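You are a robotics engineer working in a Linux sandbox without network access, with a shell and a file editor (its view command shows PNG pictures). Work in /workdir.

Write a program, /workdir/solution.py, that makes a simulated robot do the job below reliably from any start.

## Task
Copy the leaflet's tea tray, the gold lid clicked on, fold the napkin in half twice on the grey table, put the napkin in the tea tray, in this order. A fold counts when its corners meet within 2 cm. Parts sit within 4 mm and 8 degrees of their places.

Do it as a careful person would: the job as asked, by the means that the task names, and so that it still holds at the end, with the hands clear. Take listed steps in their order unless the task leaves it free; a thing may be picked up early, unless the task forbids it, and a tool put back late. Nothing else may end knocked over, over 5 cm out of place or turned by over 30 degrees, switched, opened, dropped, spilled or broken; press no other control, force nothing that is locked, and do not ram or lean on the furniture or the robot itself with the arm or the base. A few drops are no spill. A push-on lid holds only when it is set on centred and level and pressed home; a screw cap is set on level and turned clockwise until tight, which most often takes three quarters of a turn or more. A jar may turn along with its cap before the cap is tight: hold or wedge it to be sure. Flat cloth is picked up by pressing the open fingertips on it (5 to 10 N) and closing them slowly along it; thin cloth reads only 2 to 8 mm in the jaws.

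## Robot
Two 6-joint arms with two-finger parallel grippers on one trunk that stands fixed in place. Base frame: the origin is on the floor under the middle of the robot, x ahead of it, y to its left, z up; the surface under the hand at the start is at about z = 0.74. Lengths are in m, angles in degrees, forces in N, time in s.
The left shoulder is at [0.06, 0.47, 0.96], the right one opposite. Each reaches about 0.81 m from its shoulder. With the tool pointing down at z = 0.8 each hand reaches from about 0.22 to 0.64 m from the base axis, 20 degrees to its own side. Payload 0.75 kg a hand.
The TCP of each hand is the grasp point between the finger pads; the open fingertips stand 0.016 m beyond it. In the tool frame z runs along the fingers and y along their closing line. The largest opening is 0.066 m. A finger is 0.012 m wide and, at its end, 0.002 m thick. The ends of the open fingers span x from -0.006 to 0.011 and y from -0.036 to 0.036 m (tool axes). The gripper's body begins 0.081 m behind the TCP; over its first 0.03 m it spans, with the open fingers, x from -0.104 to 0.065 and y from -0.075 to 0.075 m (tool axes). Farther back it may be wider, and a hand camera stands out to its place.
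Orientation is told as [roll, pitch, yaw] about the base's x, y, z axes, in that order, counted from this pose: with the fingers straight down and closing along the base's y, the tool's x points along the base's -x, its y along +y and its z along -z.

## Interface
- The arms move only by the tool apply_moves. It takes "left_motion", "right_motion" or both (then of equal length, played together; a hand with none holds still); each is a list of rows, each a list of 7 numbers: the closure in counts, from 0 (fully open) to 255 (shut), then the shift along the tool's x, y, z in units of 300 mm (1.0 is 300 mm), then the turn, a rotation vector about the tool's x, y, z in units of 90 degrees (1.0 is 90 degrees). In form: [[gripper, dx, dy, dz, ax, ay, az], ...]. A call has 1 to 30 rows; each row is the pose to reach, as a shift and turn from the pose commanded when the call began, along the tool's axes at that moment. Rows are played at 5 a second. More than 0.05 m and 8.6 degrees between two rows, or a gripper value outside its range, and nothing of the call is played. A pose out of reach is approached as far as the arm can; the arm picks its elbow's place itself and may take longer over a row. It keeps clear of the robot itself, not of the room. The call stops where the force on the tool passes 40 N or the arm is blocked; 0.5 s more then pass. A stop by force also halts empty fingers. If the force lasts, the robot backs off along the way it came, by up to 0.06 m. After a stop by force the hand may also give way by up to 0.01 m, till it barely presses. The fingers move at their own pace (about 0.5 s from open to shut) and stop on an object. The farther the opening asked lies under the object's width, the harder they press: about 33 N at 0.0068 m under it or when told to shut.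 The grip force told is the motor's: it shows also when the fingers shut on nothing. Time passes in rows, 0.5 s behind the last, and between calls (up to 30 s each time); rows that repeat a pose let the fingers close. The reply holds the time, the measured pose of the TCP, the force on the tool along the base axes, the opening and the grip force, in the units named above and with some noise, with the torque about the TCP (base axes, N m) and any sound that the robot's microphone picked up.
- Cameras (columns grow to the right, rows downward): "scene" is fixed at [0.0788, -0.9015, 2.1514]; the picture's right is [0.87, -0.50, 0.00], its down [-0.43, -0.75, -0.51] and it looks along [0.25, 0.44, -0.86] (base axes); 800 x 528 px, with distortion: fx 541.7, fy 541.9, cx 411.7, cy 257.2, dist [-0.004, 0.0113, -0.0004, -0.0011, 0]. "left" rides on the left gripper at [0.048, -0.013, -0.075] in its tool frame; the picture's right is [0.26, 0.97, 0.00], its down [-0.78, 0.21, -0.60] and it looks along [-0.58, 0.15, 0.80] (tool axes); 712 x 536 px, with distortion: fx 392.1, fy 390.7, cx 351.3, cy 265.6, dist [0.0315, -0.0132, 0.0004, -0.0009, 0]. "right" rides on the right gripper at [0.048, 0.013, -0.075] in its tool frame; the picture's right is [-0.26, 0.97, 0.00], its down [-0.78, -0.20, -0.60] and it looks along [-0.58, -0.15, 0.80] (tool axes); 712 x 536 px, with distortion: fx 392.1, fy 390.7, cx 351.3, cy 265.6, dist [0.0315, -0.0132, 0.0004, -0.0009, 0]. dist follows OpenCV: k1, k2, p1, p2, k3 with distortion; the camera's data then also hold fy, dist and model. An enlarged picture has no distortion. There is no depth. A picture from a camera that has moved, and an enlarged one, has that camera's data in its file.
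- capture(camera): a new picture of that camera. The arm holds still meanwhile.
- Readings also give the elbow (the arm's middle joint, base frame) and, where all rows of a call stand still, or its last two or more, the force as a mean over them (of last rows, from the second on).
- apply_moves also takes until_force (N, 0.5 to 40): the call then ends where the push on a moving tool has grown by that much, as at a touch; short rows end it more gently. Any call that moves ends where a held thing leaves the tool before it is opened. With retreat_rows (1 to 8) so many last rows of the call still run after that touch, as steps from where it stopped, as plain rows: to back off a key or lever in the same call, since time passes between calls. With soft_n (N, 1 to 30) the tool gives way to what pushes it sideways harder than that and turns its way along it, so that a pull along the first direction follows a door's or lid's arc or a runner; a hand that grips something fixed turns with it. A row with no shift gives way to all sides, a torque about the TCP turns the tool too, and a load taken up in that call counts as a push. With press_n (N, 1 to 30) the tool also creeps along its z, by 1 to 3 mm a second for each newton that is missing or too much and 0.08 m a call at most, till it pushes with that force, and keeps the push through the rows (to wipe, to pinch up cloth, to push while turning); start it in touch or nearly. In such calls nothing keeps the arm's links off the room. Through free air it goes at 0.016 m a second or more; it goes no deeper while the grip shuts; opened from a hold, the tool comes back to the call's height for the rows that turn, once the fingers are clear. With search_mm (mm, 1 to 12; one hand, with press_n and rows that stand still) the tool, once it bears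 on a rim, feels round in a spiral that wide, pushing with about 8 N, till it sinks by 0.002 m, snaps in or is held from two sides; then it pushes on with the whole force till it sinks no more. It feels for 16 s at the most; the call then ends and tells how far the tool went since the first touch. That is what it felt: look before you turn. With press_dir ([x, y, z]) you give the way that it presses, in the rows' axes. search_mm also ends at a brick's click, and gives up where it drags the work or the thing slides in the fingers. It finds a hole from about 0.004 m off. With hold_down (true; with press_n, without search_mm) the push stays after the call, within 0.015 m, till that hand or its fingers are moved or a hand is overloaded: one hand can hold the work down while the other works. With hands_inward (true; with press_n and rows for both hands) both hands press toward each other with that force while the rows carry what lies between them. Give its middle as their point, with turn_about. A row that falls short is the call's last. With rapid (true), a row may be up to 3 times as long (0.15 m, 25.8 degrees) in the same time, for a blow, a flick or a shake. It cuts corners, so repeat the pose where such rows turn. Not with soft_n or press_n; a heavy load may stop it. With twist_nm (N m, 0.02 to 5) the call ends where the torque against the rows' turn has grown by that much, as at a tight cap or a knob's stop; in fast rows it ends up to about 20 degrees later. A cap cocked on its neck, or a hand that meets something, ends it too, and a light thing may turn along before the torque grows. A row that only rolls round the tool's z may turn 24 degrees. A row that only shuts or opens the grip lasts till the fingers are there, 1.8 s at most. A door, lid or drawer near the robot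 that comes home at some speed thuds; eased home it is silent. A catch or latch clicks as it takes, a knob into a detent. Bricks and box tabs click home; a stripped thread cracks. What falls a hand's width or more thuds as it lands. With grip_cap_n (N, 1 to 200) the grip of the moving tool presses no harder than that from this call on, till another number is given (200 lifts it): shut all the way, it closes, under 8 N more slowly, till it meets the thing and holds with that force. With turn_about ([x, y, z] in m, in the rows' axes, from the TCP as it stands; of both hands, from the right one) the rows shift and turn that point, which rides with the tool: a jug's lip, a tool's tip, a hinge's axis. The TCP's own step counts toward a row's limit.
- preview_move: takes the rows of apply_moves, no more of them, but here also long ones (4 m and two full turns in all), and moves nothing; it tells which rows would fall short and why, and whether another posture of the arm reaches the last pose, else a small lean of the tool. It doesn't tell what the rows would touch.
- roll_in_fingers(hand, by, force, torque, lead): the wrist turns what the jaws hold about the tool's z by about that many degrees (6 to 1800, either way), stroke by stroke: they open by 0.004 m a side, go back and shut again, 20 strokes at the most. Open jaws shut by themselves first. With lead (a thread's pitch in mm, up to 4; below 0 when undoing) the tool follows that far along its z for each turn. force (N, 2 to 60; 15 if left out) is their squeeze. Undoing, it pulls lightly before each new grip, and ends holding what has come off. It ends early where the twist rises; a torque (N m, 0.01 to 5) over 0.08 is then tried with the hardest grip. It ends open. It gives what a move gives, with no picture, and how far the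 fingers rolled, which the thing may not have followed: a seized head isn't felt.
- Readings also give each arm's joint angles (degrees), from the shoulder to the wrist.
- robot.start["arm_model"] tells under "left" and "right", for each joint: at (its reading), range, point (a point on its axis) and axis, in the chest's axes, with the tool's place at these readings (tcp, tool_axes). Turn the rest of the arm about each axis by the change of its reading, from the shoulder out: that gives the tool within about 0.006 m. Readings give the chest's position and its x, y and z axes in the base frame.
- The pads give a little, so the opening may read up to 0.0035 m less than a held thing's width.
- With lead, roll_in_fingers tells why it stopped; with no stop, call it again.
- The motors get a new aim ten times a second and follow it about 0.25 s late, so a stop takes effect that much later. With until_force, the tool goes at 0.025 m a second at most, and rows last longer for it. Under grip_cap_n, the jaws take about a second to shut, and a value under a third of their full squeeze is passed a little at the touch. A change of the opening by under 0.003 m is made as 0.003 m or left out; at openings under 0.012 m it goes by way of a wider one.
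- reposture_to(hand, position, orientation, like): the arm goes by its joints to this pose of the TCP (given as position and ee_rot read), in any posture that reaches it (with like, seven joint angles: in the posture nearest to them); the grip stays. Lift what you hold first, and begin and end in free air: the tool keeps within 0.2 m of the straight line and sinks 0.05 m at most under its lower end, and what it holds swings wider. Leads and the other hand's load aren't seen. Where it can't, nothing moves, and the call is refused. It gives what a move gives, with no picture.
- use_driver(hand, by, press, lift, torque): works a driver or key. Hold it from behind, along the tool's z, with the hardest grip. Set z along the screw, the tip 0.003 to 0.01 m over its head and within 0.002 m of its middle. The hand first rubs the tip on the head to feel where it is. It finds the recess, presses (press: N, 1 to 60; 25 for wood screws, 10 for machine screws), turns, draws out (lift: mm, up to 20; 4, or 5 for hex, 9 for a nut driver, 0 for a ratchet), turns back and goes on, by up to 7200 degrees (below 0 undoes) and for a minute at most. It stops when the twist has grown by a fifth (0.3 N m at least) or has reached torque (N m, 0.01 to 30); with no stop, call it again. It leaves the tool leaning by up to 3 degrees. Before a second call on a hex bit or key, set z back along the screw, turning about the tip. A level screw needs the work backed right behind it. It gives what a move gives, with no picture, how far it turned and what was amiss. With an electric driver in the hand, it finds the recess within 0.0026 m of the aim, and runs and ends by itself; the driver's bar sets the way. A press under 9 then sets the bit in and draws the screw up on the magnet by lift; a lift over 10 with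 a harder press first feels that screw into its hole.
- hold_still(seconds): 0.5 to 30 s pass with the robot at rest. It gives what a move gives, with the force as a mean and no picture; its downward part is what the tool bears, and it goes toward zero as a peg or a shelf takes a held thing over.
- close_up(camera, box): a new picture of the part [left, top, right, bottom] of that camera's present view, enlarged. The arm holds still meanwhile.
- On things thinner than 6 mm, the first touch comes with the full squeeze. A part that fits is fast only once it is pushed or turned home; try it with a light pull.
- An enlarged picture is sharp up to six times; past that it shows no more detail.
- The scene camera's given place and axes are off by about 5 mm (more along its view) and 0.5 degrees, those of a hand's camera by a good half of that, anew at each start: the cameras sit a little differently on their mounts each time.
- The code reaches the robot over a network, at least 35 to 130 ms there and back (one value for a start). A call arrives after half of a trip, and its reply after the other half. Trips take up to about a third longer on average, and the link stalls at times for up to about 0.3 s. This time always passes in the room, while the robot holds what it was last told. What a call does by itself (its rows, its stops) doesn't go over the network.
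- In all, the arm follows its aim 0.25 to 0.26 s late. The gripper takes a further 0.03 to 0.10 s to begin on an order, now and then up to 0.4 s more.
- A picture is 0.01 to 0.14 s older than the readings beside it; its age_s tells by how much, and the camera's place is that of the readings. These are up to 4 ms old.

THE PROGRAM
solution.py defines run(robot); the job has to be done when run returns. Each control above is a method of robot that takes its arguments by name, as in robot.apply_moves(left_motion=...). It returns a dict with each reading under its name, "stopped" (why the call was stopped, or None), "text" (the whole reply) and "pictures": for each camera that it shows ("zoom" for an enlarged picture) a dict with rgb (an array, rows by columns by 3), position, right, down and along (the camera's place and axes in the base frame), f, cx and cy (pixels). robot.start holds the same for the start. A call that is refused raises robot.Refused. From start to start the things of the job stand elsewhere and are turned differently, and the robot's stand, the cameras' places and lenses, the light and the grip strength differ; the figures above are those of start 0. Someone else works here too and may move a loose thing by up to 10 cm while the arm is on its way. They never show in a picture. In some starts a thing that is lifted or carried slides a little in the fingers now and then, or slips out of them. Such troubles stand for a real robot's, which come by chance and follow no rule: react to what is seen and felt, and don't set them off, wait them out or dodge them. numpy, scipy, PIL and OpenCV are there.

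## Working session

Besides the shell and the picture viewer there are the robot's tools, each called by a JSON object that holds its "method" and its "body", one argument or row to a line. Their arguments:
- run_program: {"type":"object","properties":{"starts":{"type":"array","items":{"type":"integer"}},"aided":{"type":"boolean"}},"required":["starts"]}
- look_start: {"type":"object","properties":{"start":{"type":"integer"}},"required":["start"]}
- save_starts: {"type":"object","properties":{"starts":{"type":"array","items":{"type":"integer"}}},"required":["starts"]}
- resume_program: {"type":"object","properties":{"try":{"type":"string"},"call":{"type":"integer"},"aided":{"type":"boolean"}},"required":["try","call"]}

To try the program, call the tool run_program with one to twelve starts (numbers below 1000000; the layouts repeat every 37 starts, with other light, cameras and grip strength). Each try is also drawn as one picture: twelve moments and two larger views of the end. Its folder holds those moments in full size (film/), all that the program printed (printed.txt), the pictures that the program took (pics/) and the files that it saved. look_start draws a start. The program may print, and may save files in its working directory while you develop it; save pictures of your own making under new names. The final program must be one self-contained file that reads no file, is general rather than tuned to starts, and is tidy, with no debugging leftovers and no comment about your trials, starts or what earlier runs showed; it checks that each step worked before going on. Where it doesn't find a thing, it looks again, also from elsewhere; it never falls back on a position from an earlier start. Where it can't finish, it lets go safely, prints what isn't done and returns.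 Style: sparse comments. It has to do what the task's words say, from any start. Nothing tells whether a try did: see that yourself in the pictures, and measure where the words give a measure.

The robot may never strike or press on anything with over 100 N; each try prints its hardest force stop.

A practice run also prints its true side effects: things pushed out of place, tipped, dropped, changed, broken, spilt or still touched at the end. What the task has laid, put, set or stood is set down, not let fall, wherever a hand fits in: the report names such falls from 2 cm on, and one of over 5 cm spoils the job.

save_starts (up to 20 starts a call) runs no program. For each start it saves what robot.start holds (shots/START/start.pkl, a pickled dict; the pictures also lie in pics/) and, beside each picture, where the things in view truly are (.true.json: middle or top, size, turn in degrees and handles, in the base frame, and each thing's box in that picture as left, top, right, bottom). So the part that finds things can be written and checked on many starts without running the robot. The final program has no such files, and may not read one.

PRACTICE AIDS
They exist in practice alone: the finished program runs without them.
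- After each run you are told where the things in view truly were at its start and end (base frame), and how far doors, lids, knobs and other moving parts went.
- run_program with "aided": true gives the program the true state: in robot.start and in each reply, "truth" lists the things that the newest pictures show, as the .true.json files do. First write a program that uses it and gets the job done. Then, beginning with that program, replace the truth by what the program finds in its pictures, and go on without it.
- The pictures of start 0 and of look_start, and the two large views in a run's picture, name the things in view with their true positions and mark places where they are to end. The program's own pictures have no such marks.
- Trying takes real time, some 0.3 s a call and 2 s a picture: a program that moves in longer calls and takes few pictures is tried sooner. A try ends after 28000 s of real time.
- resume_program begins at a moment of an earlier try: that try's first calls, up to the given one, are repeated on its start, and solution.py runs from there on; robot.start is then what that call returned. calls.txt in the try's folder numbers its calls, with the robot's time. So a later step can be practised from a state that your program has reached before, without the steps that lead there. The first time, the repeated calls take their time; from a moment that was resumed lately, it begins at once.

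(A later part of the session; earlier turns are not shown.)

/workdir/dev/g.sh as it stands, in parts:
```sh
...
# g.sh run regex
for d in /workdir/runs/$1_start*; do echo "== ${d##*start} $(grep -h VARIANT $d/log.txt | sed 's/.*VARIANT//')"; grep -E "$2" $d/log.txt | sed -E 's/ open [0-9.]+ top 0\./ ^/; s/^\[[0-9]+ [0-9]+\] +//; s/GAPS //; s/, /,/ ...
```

```bash
cd /workdir; for s in 123 345 419 197 49; do echo "== $s $(grep VARIANT runs/053_start$s/log.txt | sed 's/.*), (/(/')"; grep "GAPS" runs/053_start$s/log.txt | sed -n '/2 hang0/,$p' | cut -c1-110; done; grep -h "  square" runs/05*/log.txt | sed 's/.*square \[\([^]]*\)\].*/\1/' | tr '\n' ';'
```

```text
== 123 ('P', 50, 14, 0))
[78 144] 2 hang0 GAPS [[11,-2,-4],[9,4,-7],[18,-30,1],[16,-24,-2]] S 37 top 0.946
[81 150] 2 laid GAPS [[13,4,0],[12,21,0],[23,-21,0],[22,-4,0]] S 35 top 0.783
[83 153] 2 down GAPS [[14,2,0],[13,16,0],[15,-14,0],[14,0,0]] S 28 top 0.772
[90 169] FOLD 2 GAPS [[15,3,0],[13,16,0],[15,-14,0],[13,-1,0]] S 28 top 0.766
[99 180] 3 pressed GAPS [[15,3,0],[13,16,0],[15,-14,0],[13,-1,0]] S 28 top 0.766
[101 188] 3 pinched GAPS [[15,3,0],[14,16,0],[14,-14,0],[13,-1,0]] S 28 top 0.778
[104 191] 3 lifted GAPS [[13,5,-1],[15,16,0],[9,-8,-1],[11,3,0]] S 25 top 0.799
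[106 194] 3 before GAPS [[12,9,-2],[12,17,0],[9,-2,-2],[9,6,0]] S 25 top 0.812
[108 201] 3 laid GAPS [[14,10,-1],[15,12,1],[1,6,-2],[2,8,0]] S 24 top 0.795
[112 208] IN TRAY GAPS [[14,8,-1],[15,11,0],[1,4,-2],[2,7,-1]] S 22 top 0.78
[120 224] IN TRAY GAPS [[16,8,0],[14,10,0],[4,4,-1],[2,6,-1]] S 22 top 0.78
== 345 ('P', 50, 14, 0))
[92 173] 2 hang0 GAPS [[17,-1,-5],[5,1,-13],[8,-30,8],[-4,-28,0]] S 33 top 0.946
[95 180] 2 laid GAPS [[20,5,1],[5,22,0],[13,-17,0],[-2,0,-1]] S 23 top 0.784
[97 182] 2 down GAPS [[19,4,1],[6,20,0],[11,-16,0],[-2,0,-1]] S 21 top 0.77
[110 210] FOLD 2 GAPS [[20,4,1],[6,20,0],[12,-16,0],[-2,0,-1]] S 21 top 0.771
[119 222] 3 pressed GAPS [[20,4,1],[6,20,0],[12,-16,0],[-2,0,-1]] S 21 top 0.771
[121 230] 3 pinched GAPS [[20,4,1],[5,20,0],[13,-15,0],[-2,1,-1]] S 20 top 0.784
[124 233] 3 lifted GAPS [[20,4,1],[8,19,0],[8,-12,0],[-4,3,-1]] S 20 top 0.808
[126 236] 3 before GAPS [[19,7,1],[6,20,0],[9,-10,0],[-4,3,-1]] S 20 top 0.808
[128 243] 3 laid GAPS [[19,8,1],[6,16,0],[8,-2,0],[-5,6,-1]] S 20 top 0.793
[134 253] IN TRAY GAPS [[20,8,1],[6,16,0],[8,-3,0],[-6,5,-1]] S 21 top 0.782
[143 271] IN TRAY GAPS [[21,0,-13],[6,3,0],[7,-3,-14],[-8,0,-1]] S 24 top 0.777
== 419 ('P', 35, 20, 22))
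[85 153] 2 hang0 GAPS [[4,0,-4],[6,1,-13],[6,-40,6],[8,-39,-3]] S 41 top 0.947
[88 160] 2 laid GAPS [[12,1,-2],[11,25,0],[7,-25,-2],[6,-1,0]] S 27 top 0.787
[90 162] 2 down GAPS [[12,1,0],[9,17,0],[8,-17,-1],[5,-1,-1]] S 19 top 0.793
[97 176] FOLD 2 GAPS [[11,1,0],[9,18,0],[8,-17,-1],[6,0,-1]] S 20 top 0.776
[106 189] 3 pressed GAPS [[12,1,0],[9,17,0],[9,-17,-1],[6,-1,-1]] S 19 top 0.777
[108 192] 3 pinched GAPS [[13,3,0],[8,17,0],[10,-15,-1],[5,-1,-1]] S 18 top 0.785
[111 195] 3 lifted GAPS [[12,3,-2],[9,17,0],[6,-11,-2],[3,3,0]] S 19 top 0.802
[113 198] 3 before GAPS [[13,4,-2],[9,17,0],[7,-10,-2],[3,3,0]] S 19 top 0.806
[115 205] 3 laid GAPS [[14,5,-1],[8,9,0],[7,2,-2],[1,6,-1]] S 18 top 0.796
[119 216] IN TRAY GAPS [[13,4,-1],[8,9,0],[6,0,-2],[1,5,-1]] S 16 top 0.79
[128 233] IN TRAY GAPS [[7,-4,-1],[8,9,1],[-1,-9,-3],[0,4,-1]] S 12 top 0.79
== 197 ('P', 30, 22, 30))
[78 142] 2 hang0 GAPS [[4,0,-3],[7,0,-7],[7,-30,0],[10,-30,-4]] S 33 top 0.946
[81 149] 2 laid GAPS [[11,4,-1],[10,12,0],[10,-17,-1],[9,-9,0]] S 21 top 0.786
[83 151] 2 down GAPS [[9,3,-1],[10,13,0],[8,-15,-2],[9,-5,-1]] S 18 top 0.783
[90 168] FOLD 2 GAPS [[11,4,-1],[9,13,0],[11,-13,-1],[9,-4,0]] S 20 top 0.768
[98 180] 3 pressed GAPS [[12,4,-1],[10,13,0],[11,-14,-1],[9,-5,0]] S 21 top 0.767
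[100 187] 3 pinched GAPS [[11,4,-1],[9,13,0],[12,-13,-1],[10,-4,0]] S 21 top 0.771
[103 190] 3 lifted GAPS [[12,3,0],[10,13,0],[12,-15,0],[10,-5,0]] S 22 top 0.789
[105 193] 3 before GAPS [[11,4,-1],[8,13,0],[13,-13,-1],[10,-4,0]] S 21 top 0.801
[107 200] 3 laid GAPS [[12,8,0],[8,15,0],[15,-11,0],[11,-4,0]] S 23 top 0.789
[113 210] IN TRAY GAPS [[11,8,0],[8,15,0],[15,-11,0],[12,-4,0]] S 23 top 0.772
[121 226] IN TRAY GAPS [[12,6,0],[9,14,0],[15,-12,0],[12,-4,0]] S 24 top 0.772
== 49 ('P', 22, 20, 22))
[76 146] 2 hang0 GAPS [[16,1,-2],[-4,-1,-7],[-2,-18,3],[-22,-20,-2]] S 29 top 0.947
[79 153] 2 laid GAPS [[20,2,-1],[-7,18,0],[6,-18,-1],[-21,-2,0]] S 24 top 0.784
[81 156] 2 down GAPS [[19,0,0],[-4,15,0],[2,-16,0],[-21,-1,0]] S 23 top 0.77
[88 173] FOLD 2 GAPS [[20,0,0],[-4,15,0],[3,-15,0],[-21,0,0]] S 22 top 0.773
[97 185] 3 pressed GAPS [[19,-1,0],[-4,15,0],[3,-19,0],[-20,-3,0]] S 24 top 0.781
[99 188] 3 pinched GAPS [[19,-1,0],[-4,15,0],[3,-20,0],[-20,-4,0]] S 24 top 0.779
[106 204] FOLD 2 GAPS [[19,-2,0],[-4,15,0],[3,-20,0],[-20,-3,0]] S 24 top 0.775
[115 217] 3 pressed GAPS [[20,-2,0],[-4,15,0],[3,-20,0],[-21,-3,0]] S 24 top 0.786
[117 220] 3 pinched GAPS [[19,-2,0],[-4,15,0],[3,-21,0],[-20,-4,0]] S 24 top 0.79
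[124 237] FOLD 2 GAPS [[19,-2,0],[-4,15,0],[3,-21,0],[-20,-4,0]] S 24 top 0.78
[133 250] 3 pressed GAPS [[20,0,0],[-4,15,0],[4,-19,0],[-20,-4,0]] S 24 top 0.782
[135 252] 3 pinched GAPS [[22,4,0],[-4,16,0],[6,-15,0],[-20,-3,0]] S 24 top 0.79
[138 256] 3 lifted GAPS [[23,2,0],[-3,16,0],[5,-16,0],[-21,-2,0]] S 25 top 0.797
[140 259] 3 before GAPS [[22,1,0],[-1,16,0],[3,-16,0],[-20,-1,0]] S 25 top 0.791
[142 266] 3 laid GAPS [[22,1,0],[-1,17,0],[4,-17,0],[-19,-1,0]] S 25 top 0.786
[146 273] IN TRAY GAPS [[22,1,0],[-1,18,0],[3,-18,0],[-20,-1,0]] S 26 top 0.785
[154 289] IN TRAY GAPS [[20,0,-4],[1,6,0],[0,-6,-3],[-19,0,1]] S 20 top 0.785
182. 174.;178. 176.;204. 176.;172. 172.;178. 182.;174. 172.;180. 170.;182. 174.;172. 181.;182. 174.;184. 173.;176. 174.;178. 180.;188. 175.;182. 176.;176. 172.;184. 174.;178. 174.;185. 173.;184. 170.;190. 174.;176. 174.;176. 181.;186. 172.;180. 174.;188. 175.;179. 180.;183. 177.;187. 180.;188. 178.;187. 179.;188. 179.;188. 179.;178. 176.;170. 172.;176. 177.;186. 176.;182. 175.;181. 173.;181. 173.;182. 175.;184. 178.;183. 176.;180. 178.;179. 173.;182. 180.;182. 176.;182. 173.;182. 176.;186. 175.;188. 182.;180. 177.;178. 174.;181. 174.;177. 179.;182. 174.;180. 174.;224. 220.;
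```

```bash
cd /workdir; for r in $(ls -d runs/0[2-5]*_start* | sed 's/_start.*//' | sort -u); do d=$(ls -d ${r}_start* | head -1); echo "$r: $(grep -h -o "rolled(.\{0,110\}" $d/solution.py | grep -v "rolled(axes, degrees" | head -2 | cut -c1-150 | tr '\n' '|')"; done | uniq -f1 | cut -c1-330
```

```text
runs/020: 
runs/048: rolled(hand_axes(0, np.interp(y, (0.02, 0.12), (16, 6))), V['lt'] * share), right: rolled(hand_axes(0, 40), V['rt'] *|rolled(self.side_axes(arm, point, 0, 20), 2))}, {arm: V['F']}|
runs/052: rolled(hand_axes(0, np.interp(y, (0.02, 0.12), (16, 6))), V['lt'] * share), right: rolled(hand_axes(0, 40), V['rt'] *|rolled(self.side_axes(arm, point, 0, 20), 2), {arm: V['F']}|
runs/053: rolled(hand_axes(0, np.interp(y, (0.02, 0.12), (16, 6))), V['lt'] * share), right: rolled(hand_axes(0, 40), V['rt'] *|rolled(self.side_axes(arm, point, 0, 20), 2)|
```

```bash
cd /workdir; for r in $(ls -d runs/0[3-5]*_start* | sed 's/_start.*//' | sort -u); do echo "$r: $(grep -h VARIANT ${r}_start*/log.txt | sed 's/.*VARIANT //' | tr -d ' ' | head -4 | tr '\n' ' ' | cut -c1-230)"; done
```

```text
runs/030: e0.0035F7sweep0.03FS6 e0.0035F10sweep0.03FS6 e0.002F7sweep0.03FS3 e0.002F7sweep0FS6 
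runs/031: {'op':0.034,'e':0.002,'F':7,'rel':0.066,'sweep':0} {'op':0.034,'e':0.002,'F':7,'rel':0.02,'sweep':0.025} {'op':0.039,'e':0.002,'F':7,'rel':0.02,'sweep':0.025} {'op':0.045,'e':0.002,'F':7,'rel':0.02,'sweep':0.025} 
runs/032: {'op':0.044,'e':0.0015,'F':7,'tilt':0,'rel':0.066,'sweep':0} {'op':0.047,'e':0.0015,'F':7,'tilt':0,'rel':0.02,'sweep':0.03} {'op':0.044,'e':0.0015,'F':7,'tilt':20,'rel':0.066,'sweep':0} {'op':0.047,'e':0.0015,'F':7,'tilt':20,'rel'
runs/033: {'door':False,'x':0.02,'lean':26,'inset':0.003,'delta':-0.004,'last':'toward'} {'door':False,'x':0.025,'lean':38,'inset':0.003,'delta':-0.004,'last':'toward'} {'door':False,'x':0.02,'lean':26,'inset':0.003,'delta':-0.004,'last':'a
runs/034: {'F':7,'slack':0.006,'press':0,'deep':0.003,'e':0.0015,'op':0.045} {'F':7,'slack':0.006,'press':1,'deep':0.007,'e':0.0015,'op':0.045} {'F':7,'slack':0.006,'press':0,'deep':0.003,'e':0.005,'op':0.054} {'F':7,'slack':0.006,'press':1
runs/035: {'lift':(0.135,0.05,0.06),'op':0.045,'s':0.04,'hd':0,'lean':26,'tilt':15,'deep':0.012} {'lift':(0.13,0.02,0.085),'op':0.045,'s':0.04,'hd':0,'lean':26,'tilt':15,'deep':0.014} {'lift':(0.1,0.09,0.08),'op':0.045,'s':0.04,'hd':0,'lean
runs/037: {'t1':0.003,'spin':180,'lean':15,'inset':0.01,'t2':0.001,'dl':0} {'t1':0.003,'spin':180,'lean':28,'inset':0.04,'t2':0.001,'dl':0} {'t1':0.003,'spin':0,'lean':33,'inset':0.0075,'t2':0.001,'dl':0} {'t1':0.003,'spin':0,'lean':36,'ins
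runs/038: {'s':0.008,'lean':33,'inset':0.01,'t2':0.001,'tilt1':0.0,'mode':'low','extra':0.006} {'s':0.011,'lean':33,'inset':0.01,'t2':0.001,'tilt1':0.0,'mode':'low','extra':0.006} {'s':0.011,'lean':33,'inset':0.01,'t2':0.004,'tilt1':0.0,'mo
runs/039: [0.007,6,-0.02,0.0,0.018,0.004] [0.007,18,0.01,0.04,0.018,0.004] [0.007,18,0.01,0.04,0.03,0.004] [0.007,18,0.01,0.0,0.012,0.007] 
runs/040: (3.5,3,42,2,0,(15,30)) (3.5,4,30,6,0,(0,10)) (4.5,4,42,6,0,(0,10)) (5.5,4,42,2,0,(0,10)) 
runs/041: (1.5,2,1,5,30,0) (1.5,3,0,9,40,0) (4.5,3,1,5,30,15) (7.5,3,1,9,30,15) 
runs/042: ('A',11,0,0) ('B',12,0,15) ('B',16,0,30) ('B',22,0,30) 
runs/043: (12,0,30,0,5) (16,0,10,18,8) (12,-2,30,0,3) (12,-2,10,12,3) 
runs/044: (10,0,0,18,90) (10,0,-1.5,24,60) (28,0,-1.5,18,90) (42,0,-1.5,24,90) 
runs/045: (9,0,5,0) (9,9,5,20) (13,9,5,0) (18,9,5,20) 
runs/046: ('b',30,38,14,6) ('b',60,38,22,6) ('b',30,38,18,3) ('b',45,55,18,10) 
runs/047: ('d',16,18,'w',12) ('xy',16,22,'w',12) ('d',24,22,'w',20) ('D',24,18,'yx',20) 
runs/048: 
runs/049: 
runs/050: (2,8.5,16,86,0) (6,7,12,86,0) (2,7,12,60,1) (10,7,12,86,0) 
runs/051: 
runs/052: (7,5,10,0,12) (11,5,25,40,18) (11,7.5,10,0,24) (11,10,25,0,12) 
runs/053: ((0,14,3,0),(40,9),('X',12,30,0)) ((0,14,9,-3),(40,9),('P',50,14,0)) ((0,14,12,0),(40,4),('X',12,50,0)) ((0,14,5,0),(55,6),('P',30,22,30)) 
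```

```bash
cd /workdir; for r in 039 040 041 042 043 044 045; do d=$(ls -d runs/${r}_start* | head -1); echo "=== $r"; tail -n +1 $d/solution.py | grep -n "about_x\|turn(np.radians(\[\|turn(\[.*0, 0\])\|tilt" | tail -8 | cut -c1-220; done
```

```text
=== 039
1717:                self.tilt = angle
1719:        raise Trouble('no tilt')
1769:        R.look(); GAPS('2 hang0'); LOG('  open', [arm.read('opening') for arm in self.arms], self.tilt)
1772:        glide([pose(end + 0.215, 0.186), pose(end + 0.215, 0.166)], 0.012); t0 = self.tilt
1777:        R.look(); GAPS('2 laid'); LOG('  tilts', t0, self.tilt)
1781:            R.look(); GAPS('2 dragged'); LOG('  tilts', self.tilt)
1825:            return {arm: arm.tilted(basin + tray.axes @ [0, y, height], turn(np.radians([roll, 0, 0])) @ hand_axes(0, 8), Y)}
1854:    V.update(li=li/1000,ll=ll,end=end/1000,ext=ext/1000,h=h/1000,t2=t2/1000); LOG('VARIANT',list(V.values())); V.update(tilt1=0,mode='low',extra=.006); V['in']=.003
=== 040
1718:                self.tilt = angle
1720:        raise Trouble('no tilt')
1771:        R.look(); GAPS('2 hang0'); LOG('  open', [arm.read('opening') for arm in self.arms], self.tilt)
1774:        glide([pose(end + 0.215, 0.186), pose(end + 0.215, 0.166)], 0.012); t0 = self.tilt
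1779:        R.look(); GAPS('2 laid'); LOG('  tilts', t0, self.tilt)
1783:            R.look(); GAPS('2 dragged'); LOG('  tilts', self.tilt)
1827:            return {arm: arm.tilted(basin + tray.axes @ [V['off'], y, height], turn(np.radians([roll, 0, 0])) @ hand_axes(0, 8), Y)}
1850:    V.update(zip(('in','t2','depth','extra','off'),np.array(row[:5])/1000)); V.update(rolls=row[5],tilt1=0,ll=18,end=.01,ext=0,h=.016); LOG('VARIANT',row)
=== 041
1718:                self.tilt = angle
1720:        raise Trouble('no tilt')
1772:        ZOOM(at(mid, .85), .12); L.look(); R.look(); GAPS('2 hang0'); LOG('  open', [arm.read('opening') for arm in self.arms], self.tilt)
1775:        glide([pose(end + 0.215, 0.186), pose(end + 0.215, 0.166)], 0.012); t0 = self.tilt
1780:        ZOOM(np.array([mid[0], .08, .75]), .12); L.look(); GAPS('2 laid'); LOG('  tilts', t0, self.tilt)
1784:            R.look(); GAPS('2 dragged'); LOG('  tilts', self.tilt)
1859:            return {arm: arm.tilted(basin + tray.axes @ [0.012, y, height], turn(np.radians([roll, 0, 0])) @ hand_axes(0, 8), Y)}
1882:    V.update(dl=row[0]/1000,dr=row[1]/1000,pin=row[2],F=row[3],H=row[4]/1000,rolls=(row[5],row[5]+10),tilt1=0,ll=18,end=.01,ext=0,h=.016,t2=.003,depth=.03,extra=.003,off=0); V['in']=.004; LOG('VARIANT',row)
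=== 042
1718:                self.tilt = angle
1720:        raise Trouble('no tilt')
1795:        ZOOM(at(mid, .85), .12); L.look(); R.look(); GAPS('2 hang0'); LOG('  open', [arm.read('opening') for arm in self.arms], self.tilt)
1798:        glide([pose(end + 0.215, 0.186), pose(end + 0.215, 0.166)], 0.012); t0 = self.tilt
1803:        ZOOM(np.array([mid[0], .08, .75]), .12); L.look(); GAPS('2 laid'); LOG('  tilts', t0, self.tilt)
1807:            R.look(); GAPS('2 dragged'); LOG('  tilts', self.tilt)
1882:            return {arm: arm.tilted(basin + tray.axes @ [0.012, y, height], turn(np.radians([roll, 0, 0])) @ hand_axes(0, 8), Y)}
1905:    V.update(mode=row[0],more=row[2]/1000,lift=row[3]/1000,dl=.003,dr=.001,F=9,H=.03,rolls=(0,10),tilt1=0,ll=18,end=.01,ext=0,h=.016,t2=.0015,depth=.03,extra=.003,off=0); V['in']=row[1]/1000; LOG('VARIANT',row)
=== 043
1720:        raise Trouble('no tilt')
1762:                poses[arm] = arm.tilted(tips, turn(np.radians([wishes[arm], 0, 0])) @ hand_axes(0, leans[arm]), Y)
1763:            self.tilt = [round(np.degrees(np.arcsin(poses[arm][1][2, 1]))) for arm in self.arms]
1766:        ZOOM(at(mid, .85), .12); R.look(); GAPS('2 hang0'); LOG('  open', [arm.read('opening') for arm in self.arms], self.tilt)
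1769:        glide([pose(end + 0.215, 0.186), pose(end + 0.215, 0.166)], 0.012); t0 = self.tilt
1776:        ZOOM(np.array([mid[0], .08, .75]), .12); GAPS('2 laid'); LOG('  tilts', t0, self.tilt)
1833:            return {arm: arm.tilted(basin + tray.axes @ [0.012, y, height], turn(np.radians([roll, 0, 0])) @ hand_axes(0, 8), Y)}
1882:    V.update(li=.016,dl=.002,dr=.001,F=9,H=.033,rolls=(5,15),tilt1=0,end=.02,h=.016,t2=row[1]/1000,rt=row[2],stand=row[3]/1000,Fa=row[4],depth=.03,extra=.003); V['in']=row[0]/1000; LOG('VARIANT',row)
=== 044
1760:            for arm, lean, tilt in ((L, 6, V['lt']), (R, 40, V['rt'])):
1762:                poses[arm] = arm.tilted(tips, turn(-np.radians(share * tilt) * u) @ hand_axes(angle, lean), turned(X, angle - 90))
1763:            self.tilt = [round(np.degrees(np.arcsin(poses[arm][1][2, 1]))) for arm in self.arms]
1766:        R.look(); GAPS('2 hang0'); LOG('  open', [arm.read('opening') for arm in self.arms], self.tilt)
1772:        glide([pose(start, 0.19, 90, 1), pose(start, 0.166, 90, 1)], 0.012); t0 = self.tilt
1780:        ZOOM(at(end + 0.08 * X, .75), .12); GAPS('2 laid'); LOG('  tilts', t0, self.tilt)
1822:            return {arm: arm.tilted(tips, axes, turned(Y, -angle))}
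1859:    V.update(li=.016,dl=.002,dr=.001,F=9,H=.033,tilt1=0,end=.38,yc=.065,h=.016,lt=row[0],rt=row[1],t2=row[2]/1000,stand=row[3]/1000,ell=row[4]/1000,extra=.003); V['in']=.011; LOG('VARIANT',row)
=== 045
1777:            for arm, lean, tilt in ((L, 6, V['lt']), (R, 40, V['rt'])):
1779:                poses[arm] = arm.tilted(tips, turn(-np.radians(share * tilt) * u) @ hand_axes(angle, lean), turned(X, angle - 90))
1780:            self.tilt = [round(np.degrees(np.arcsin(poses[arm][1][2, 1]))) for arm in self.arms]
1785:        R.look(); GAPS('2 hang0'); LOG('  open', [arm.read('opening') for arm in self.arms], self.tilt)
1791:        glide([pose(start, 0.19, 90, 1), pose(start, 0.166, 90, 1)], 0.012); t0 = self.tilt
1799:        ZOOM(at(end + 0.08 * X, .75), .12); GAPS('2 laid'); LOG('  tilts', t0, self.tilt)
1842:            return {arm: arm.tilted(tips, axes, turned(Y, -angle))}
1880:    V.update(li=.016,dl=.002,dr=.002,F=9,H=.033,tilt1=0,end=.36,yc=.065,h=.016,lt=10,rt=row[3]*.75,t2=-.001,stand=.024,ell=.075,extra=.003,rubR=row[0]/1000,rubL=row[1]/1000,oh=row[2]/1000); V['in']=.012; LOG('VARIAN
```

```bash
cd /workdir; for r in 043 044; do for d in runs/${r}_start*; do echo "$r $(grep -h VARIANT $d/log.txt | sed 's/.*VARIANT //' | tr -d ' ') $(grep -h 'tilts' $d/log.txt | head -1 | sed 's/.*tilts//') | $(grep -h '2 hang0' $d/log.txt | head -1| sed 's/.*GAPS//; s/top.*//') | $(grep -h '2 laid' $d/log.txt | head -1| sed 's/.*GAPS//; s/top.*//')"; done; done
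```

```text
043 (12,0,30,0,5)  [0, 49] [10, 29] |  [[10, -3, -4], [7, 4, -6], [16, -37, 4], [13, -30, 2]] open 0.1  |  [[15, 2, 0], [-5, 9, 1], [31, -26, -1], [11, -19, 0]] open 0.25 
043 (16,0,10,18,8)  [0, 49] [10, 10] |  [[25, 10, 0], [12, -5, 0], [33, -78, 0], [20, -93, 0]] open 0.14  |  [[49, 5, -4], [40, -2, 0], [18, -88, -4], [9, -95, 0]] open 0.25 
043 (12,-2,30,0,3)  [0, 48] [10, 29] |  [[12, -2, -3], [-2, 1, -4], [10, -35, 1], [-4, -32, 0]] open 0.1  |  [[16, 1, 1], [0, 9, 0], [14, -9, 0], [-2, -1, -1]] open 0.25 
043 (12,-2,10,12,3)  [0, 49] [10, 10] |  [[15, -16, -3], [2, 5, -6], [15, -26, 2], [2, -5, -1]] open 0.11  |  [[8, 1, 0], [-7, 8, 1], [30, -8, -1], [15, -1, 0]] open 0.24 
043 (16,-2,30,0,5)  [0, 49] [10, 29] |  [[104, 39, -27], [173, 0, -30], [11, -30, 3], [80, -69, 0]] open 0.14  |  [[116, 49, 0], [193, 45, 0], [18, -37, 0], [95, -41, 0]] open 0.34 
043 (16,-2,10,18,5)  [0, 49] [10, 10] |  [[5, -2, 4], [-7, -1, 0], [7, -58, 6], [-5, -57, 2]] open 0.12  |  [[9, -2, 0], [-2, 8, 0], [9, -55, 0], [-2, -45, 0]] open 0.23 
043 (12,2,30,0,8)  [0, 49] [10, 29] |  [[-11, -6, 11], [14, 0, -20], [-21, -23, 31], [4, -17, 0]] open 0.09  |  [[-12, -17, 0], [24, 90, 0], [-20, -110, 0], [16, -3, 0]] open 0.25 
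043 (12,2,10,18,8)  [0, 49] [10, 10] |  [[8, 0, -2], [0, 2, -5], [11, -28, 3], [3, -26, 0]] open 0.1  |  [[11, -1, -1], [4, 13, 0], [13, -14, -1], [6, 0, 0]] open 0.25 
043 (16,2,30,0,3)  [0, 49] [10, 29] |  [[1, 0, -3], [13, 4, -23], [0, -44, 13], [12, -40, -7]] open 0.1  |  [[4, 1, 0], [-1, 79, 0], [19, -77, 0], [14, 1, 0]] open 0.25 
043 (16,2,10,12,3)  [0, 49] [9, 10] |  [[108, 10, -53], [57, 5, -28], [27, -18, -21], [-24, -23, 4]] open 0.1  |  [[118, 58, 0], [62, 36, 0], [38, 14, 0], [-18, -8, 0]] open 0.3 
043 (12,0,10,12,5)  [0, 49] [10, 10] |  [[14, 0, -4], [3, 8, -9], [8, -33, 5], [-3, -25, 0]] open 0.09  |  [[17, 2, 0], [3, 16, 0], [13, -16, 0], [-1, -2, 0]] open 0.25 
043 (16,0,30,0,8)  [0, 49] [10, 29] |  [[6, -1, 0], [72, -19, 0], [-39, -77, 0], [27, -95, 0]] open 0.13  |  [[32, 11, 1], [76, -15, 0], [-47, -66, -13], [-3, -92, -14]] open 0.24 
044 (10,0,0,18,90)  [-23, -19] [-10, 0] |  [[72, 28, -32], [84, -5, -39], [12, -25, 7], [24, -58, 0]] open 0.11  |  [[-25, 85, 0], [29, 107, 0], [13, -3, 0], [67, 19, 0]] open 0.27 
044 (10,0,-1.5,24,60)  [-23, -19] [-10, 0] |  [[27, 1, -19], [-1, 11, -12], [13, -48, 2], [-15, -38, 9]] open 0.12  |  [[1, 40, -1], [5, -3, -1], [22, 26, 1], [26, -17, 1]] open 0.26 
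044 (28,0,-1.5,18,90)  [-28, -19] [-32, 0] |  [[9, -1, -2], [1, 1, -9], [8, -50, 4], [0, -48, -3]] open 0.12  |  [[11, 17, 0], [4, -2, -1], [21, 16, 1], [14, -3, 0]] open 0.24 
044 (42,0,-1.5,24,90)  [-42, -19] [-42, 0] |  [[15, 0, -3], [2, 6, -10], [12, -34, 7], [-1, -28, 0]] open 0.1  |  [[21, 18, 0], [6, 0, -1], [17, 12, 1], [2, -6, 0]] open 0.12 
044 (10,15,0,24,90)  [-23, -19] [-10, -15] |  [[2, -3, -4], [10, 9, -10], [4, -35, 4], [12, -23, -2]] open 0.09  |  [[20, 11, 0], [9, 8, -2], [18, 10, 2], [7, 7, 0]] open 0.25 
044 (28,15,0,18,60)  [-28, -19] [-32, -15] |  [[13, -2, -9], [10, 8, -10], [17, -51, 2], [14, -41, 1]] open 0.11  |  [[27, 30, 0], [6, 11, 0], [25, 12, 0], [4, -7, 0]] open 0.24 
044 (42,15,0,24,60)  [-42, -19] [-42, -15] |  [[12, -2, -1], [0, 7, -6], [11, -35, 3], [-1, -26, -2]] open 0.1  |  [[27, 18, 0], [8, 0, -1], [22, 13, 1], [3, -5, 0]] open 0.13 
044 (10,15,-1.5,18,60)  [-23, -19] [-10, -15] |  [[13, -1, -1], [-2, 1, -5], [11, -31, 3], [-4, -29, -1]] open 0.1  |  [[11, 20, 0], [4, 1, -1], [9, 16, 2], [2, -3, 1]] open 0.26 
044 (28,15,-1.5,24,90)  [-28, -19] [-32, -15] |  [[4, -1, 2], [20, 7, -37], [-17, -35, 41], [-1, -27, 2]] open 0.11  |  [[1, 5, 1], [33, 8, 0], [-29, -11, 2], [3, -8, 1]] open 0.23 
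044 (42,15,-1.5,18,90)  [-42, -19] [-42, -15] |  [[0, 6, -1], [14, -30, 0], [21, -66, -1], [35, -102, 0]] open 0.13  |  [[-22, 20, -1], [17, 18, 0], [35, 8, 0], [74, 6, 1]] open 0.13 
044 (28,0,0,24,60)  [-28, -19] [-32, 0] |  [[-18, 3, 9], [25, 1, -18], [-32, -19, 26], [11, -21, -1]] open 0.09  |  [[6, 4, 1], [19, 26, 2], [-4, -7, 0], [9, 15, 1]] open 0.21 
044 (42,0,0,18,60)  [-42, -18] [-42, 0] |  [[11, 1, -5], [8, 5, -13], [1, -34, 7], [-2, -30, -1]] open 0.09  |  [[26, 1, 0], [12, 5, 0], [18, -4, 1], [4, 0, 1]] open 0.13 
```

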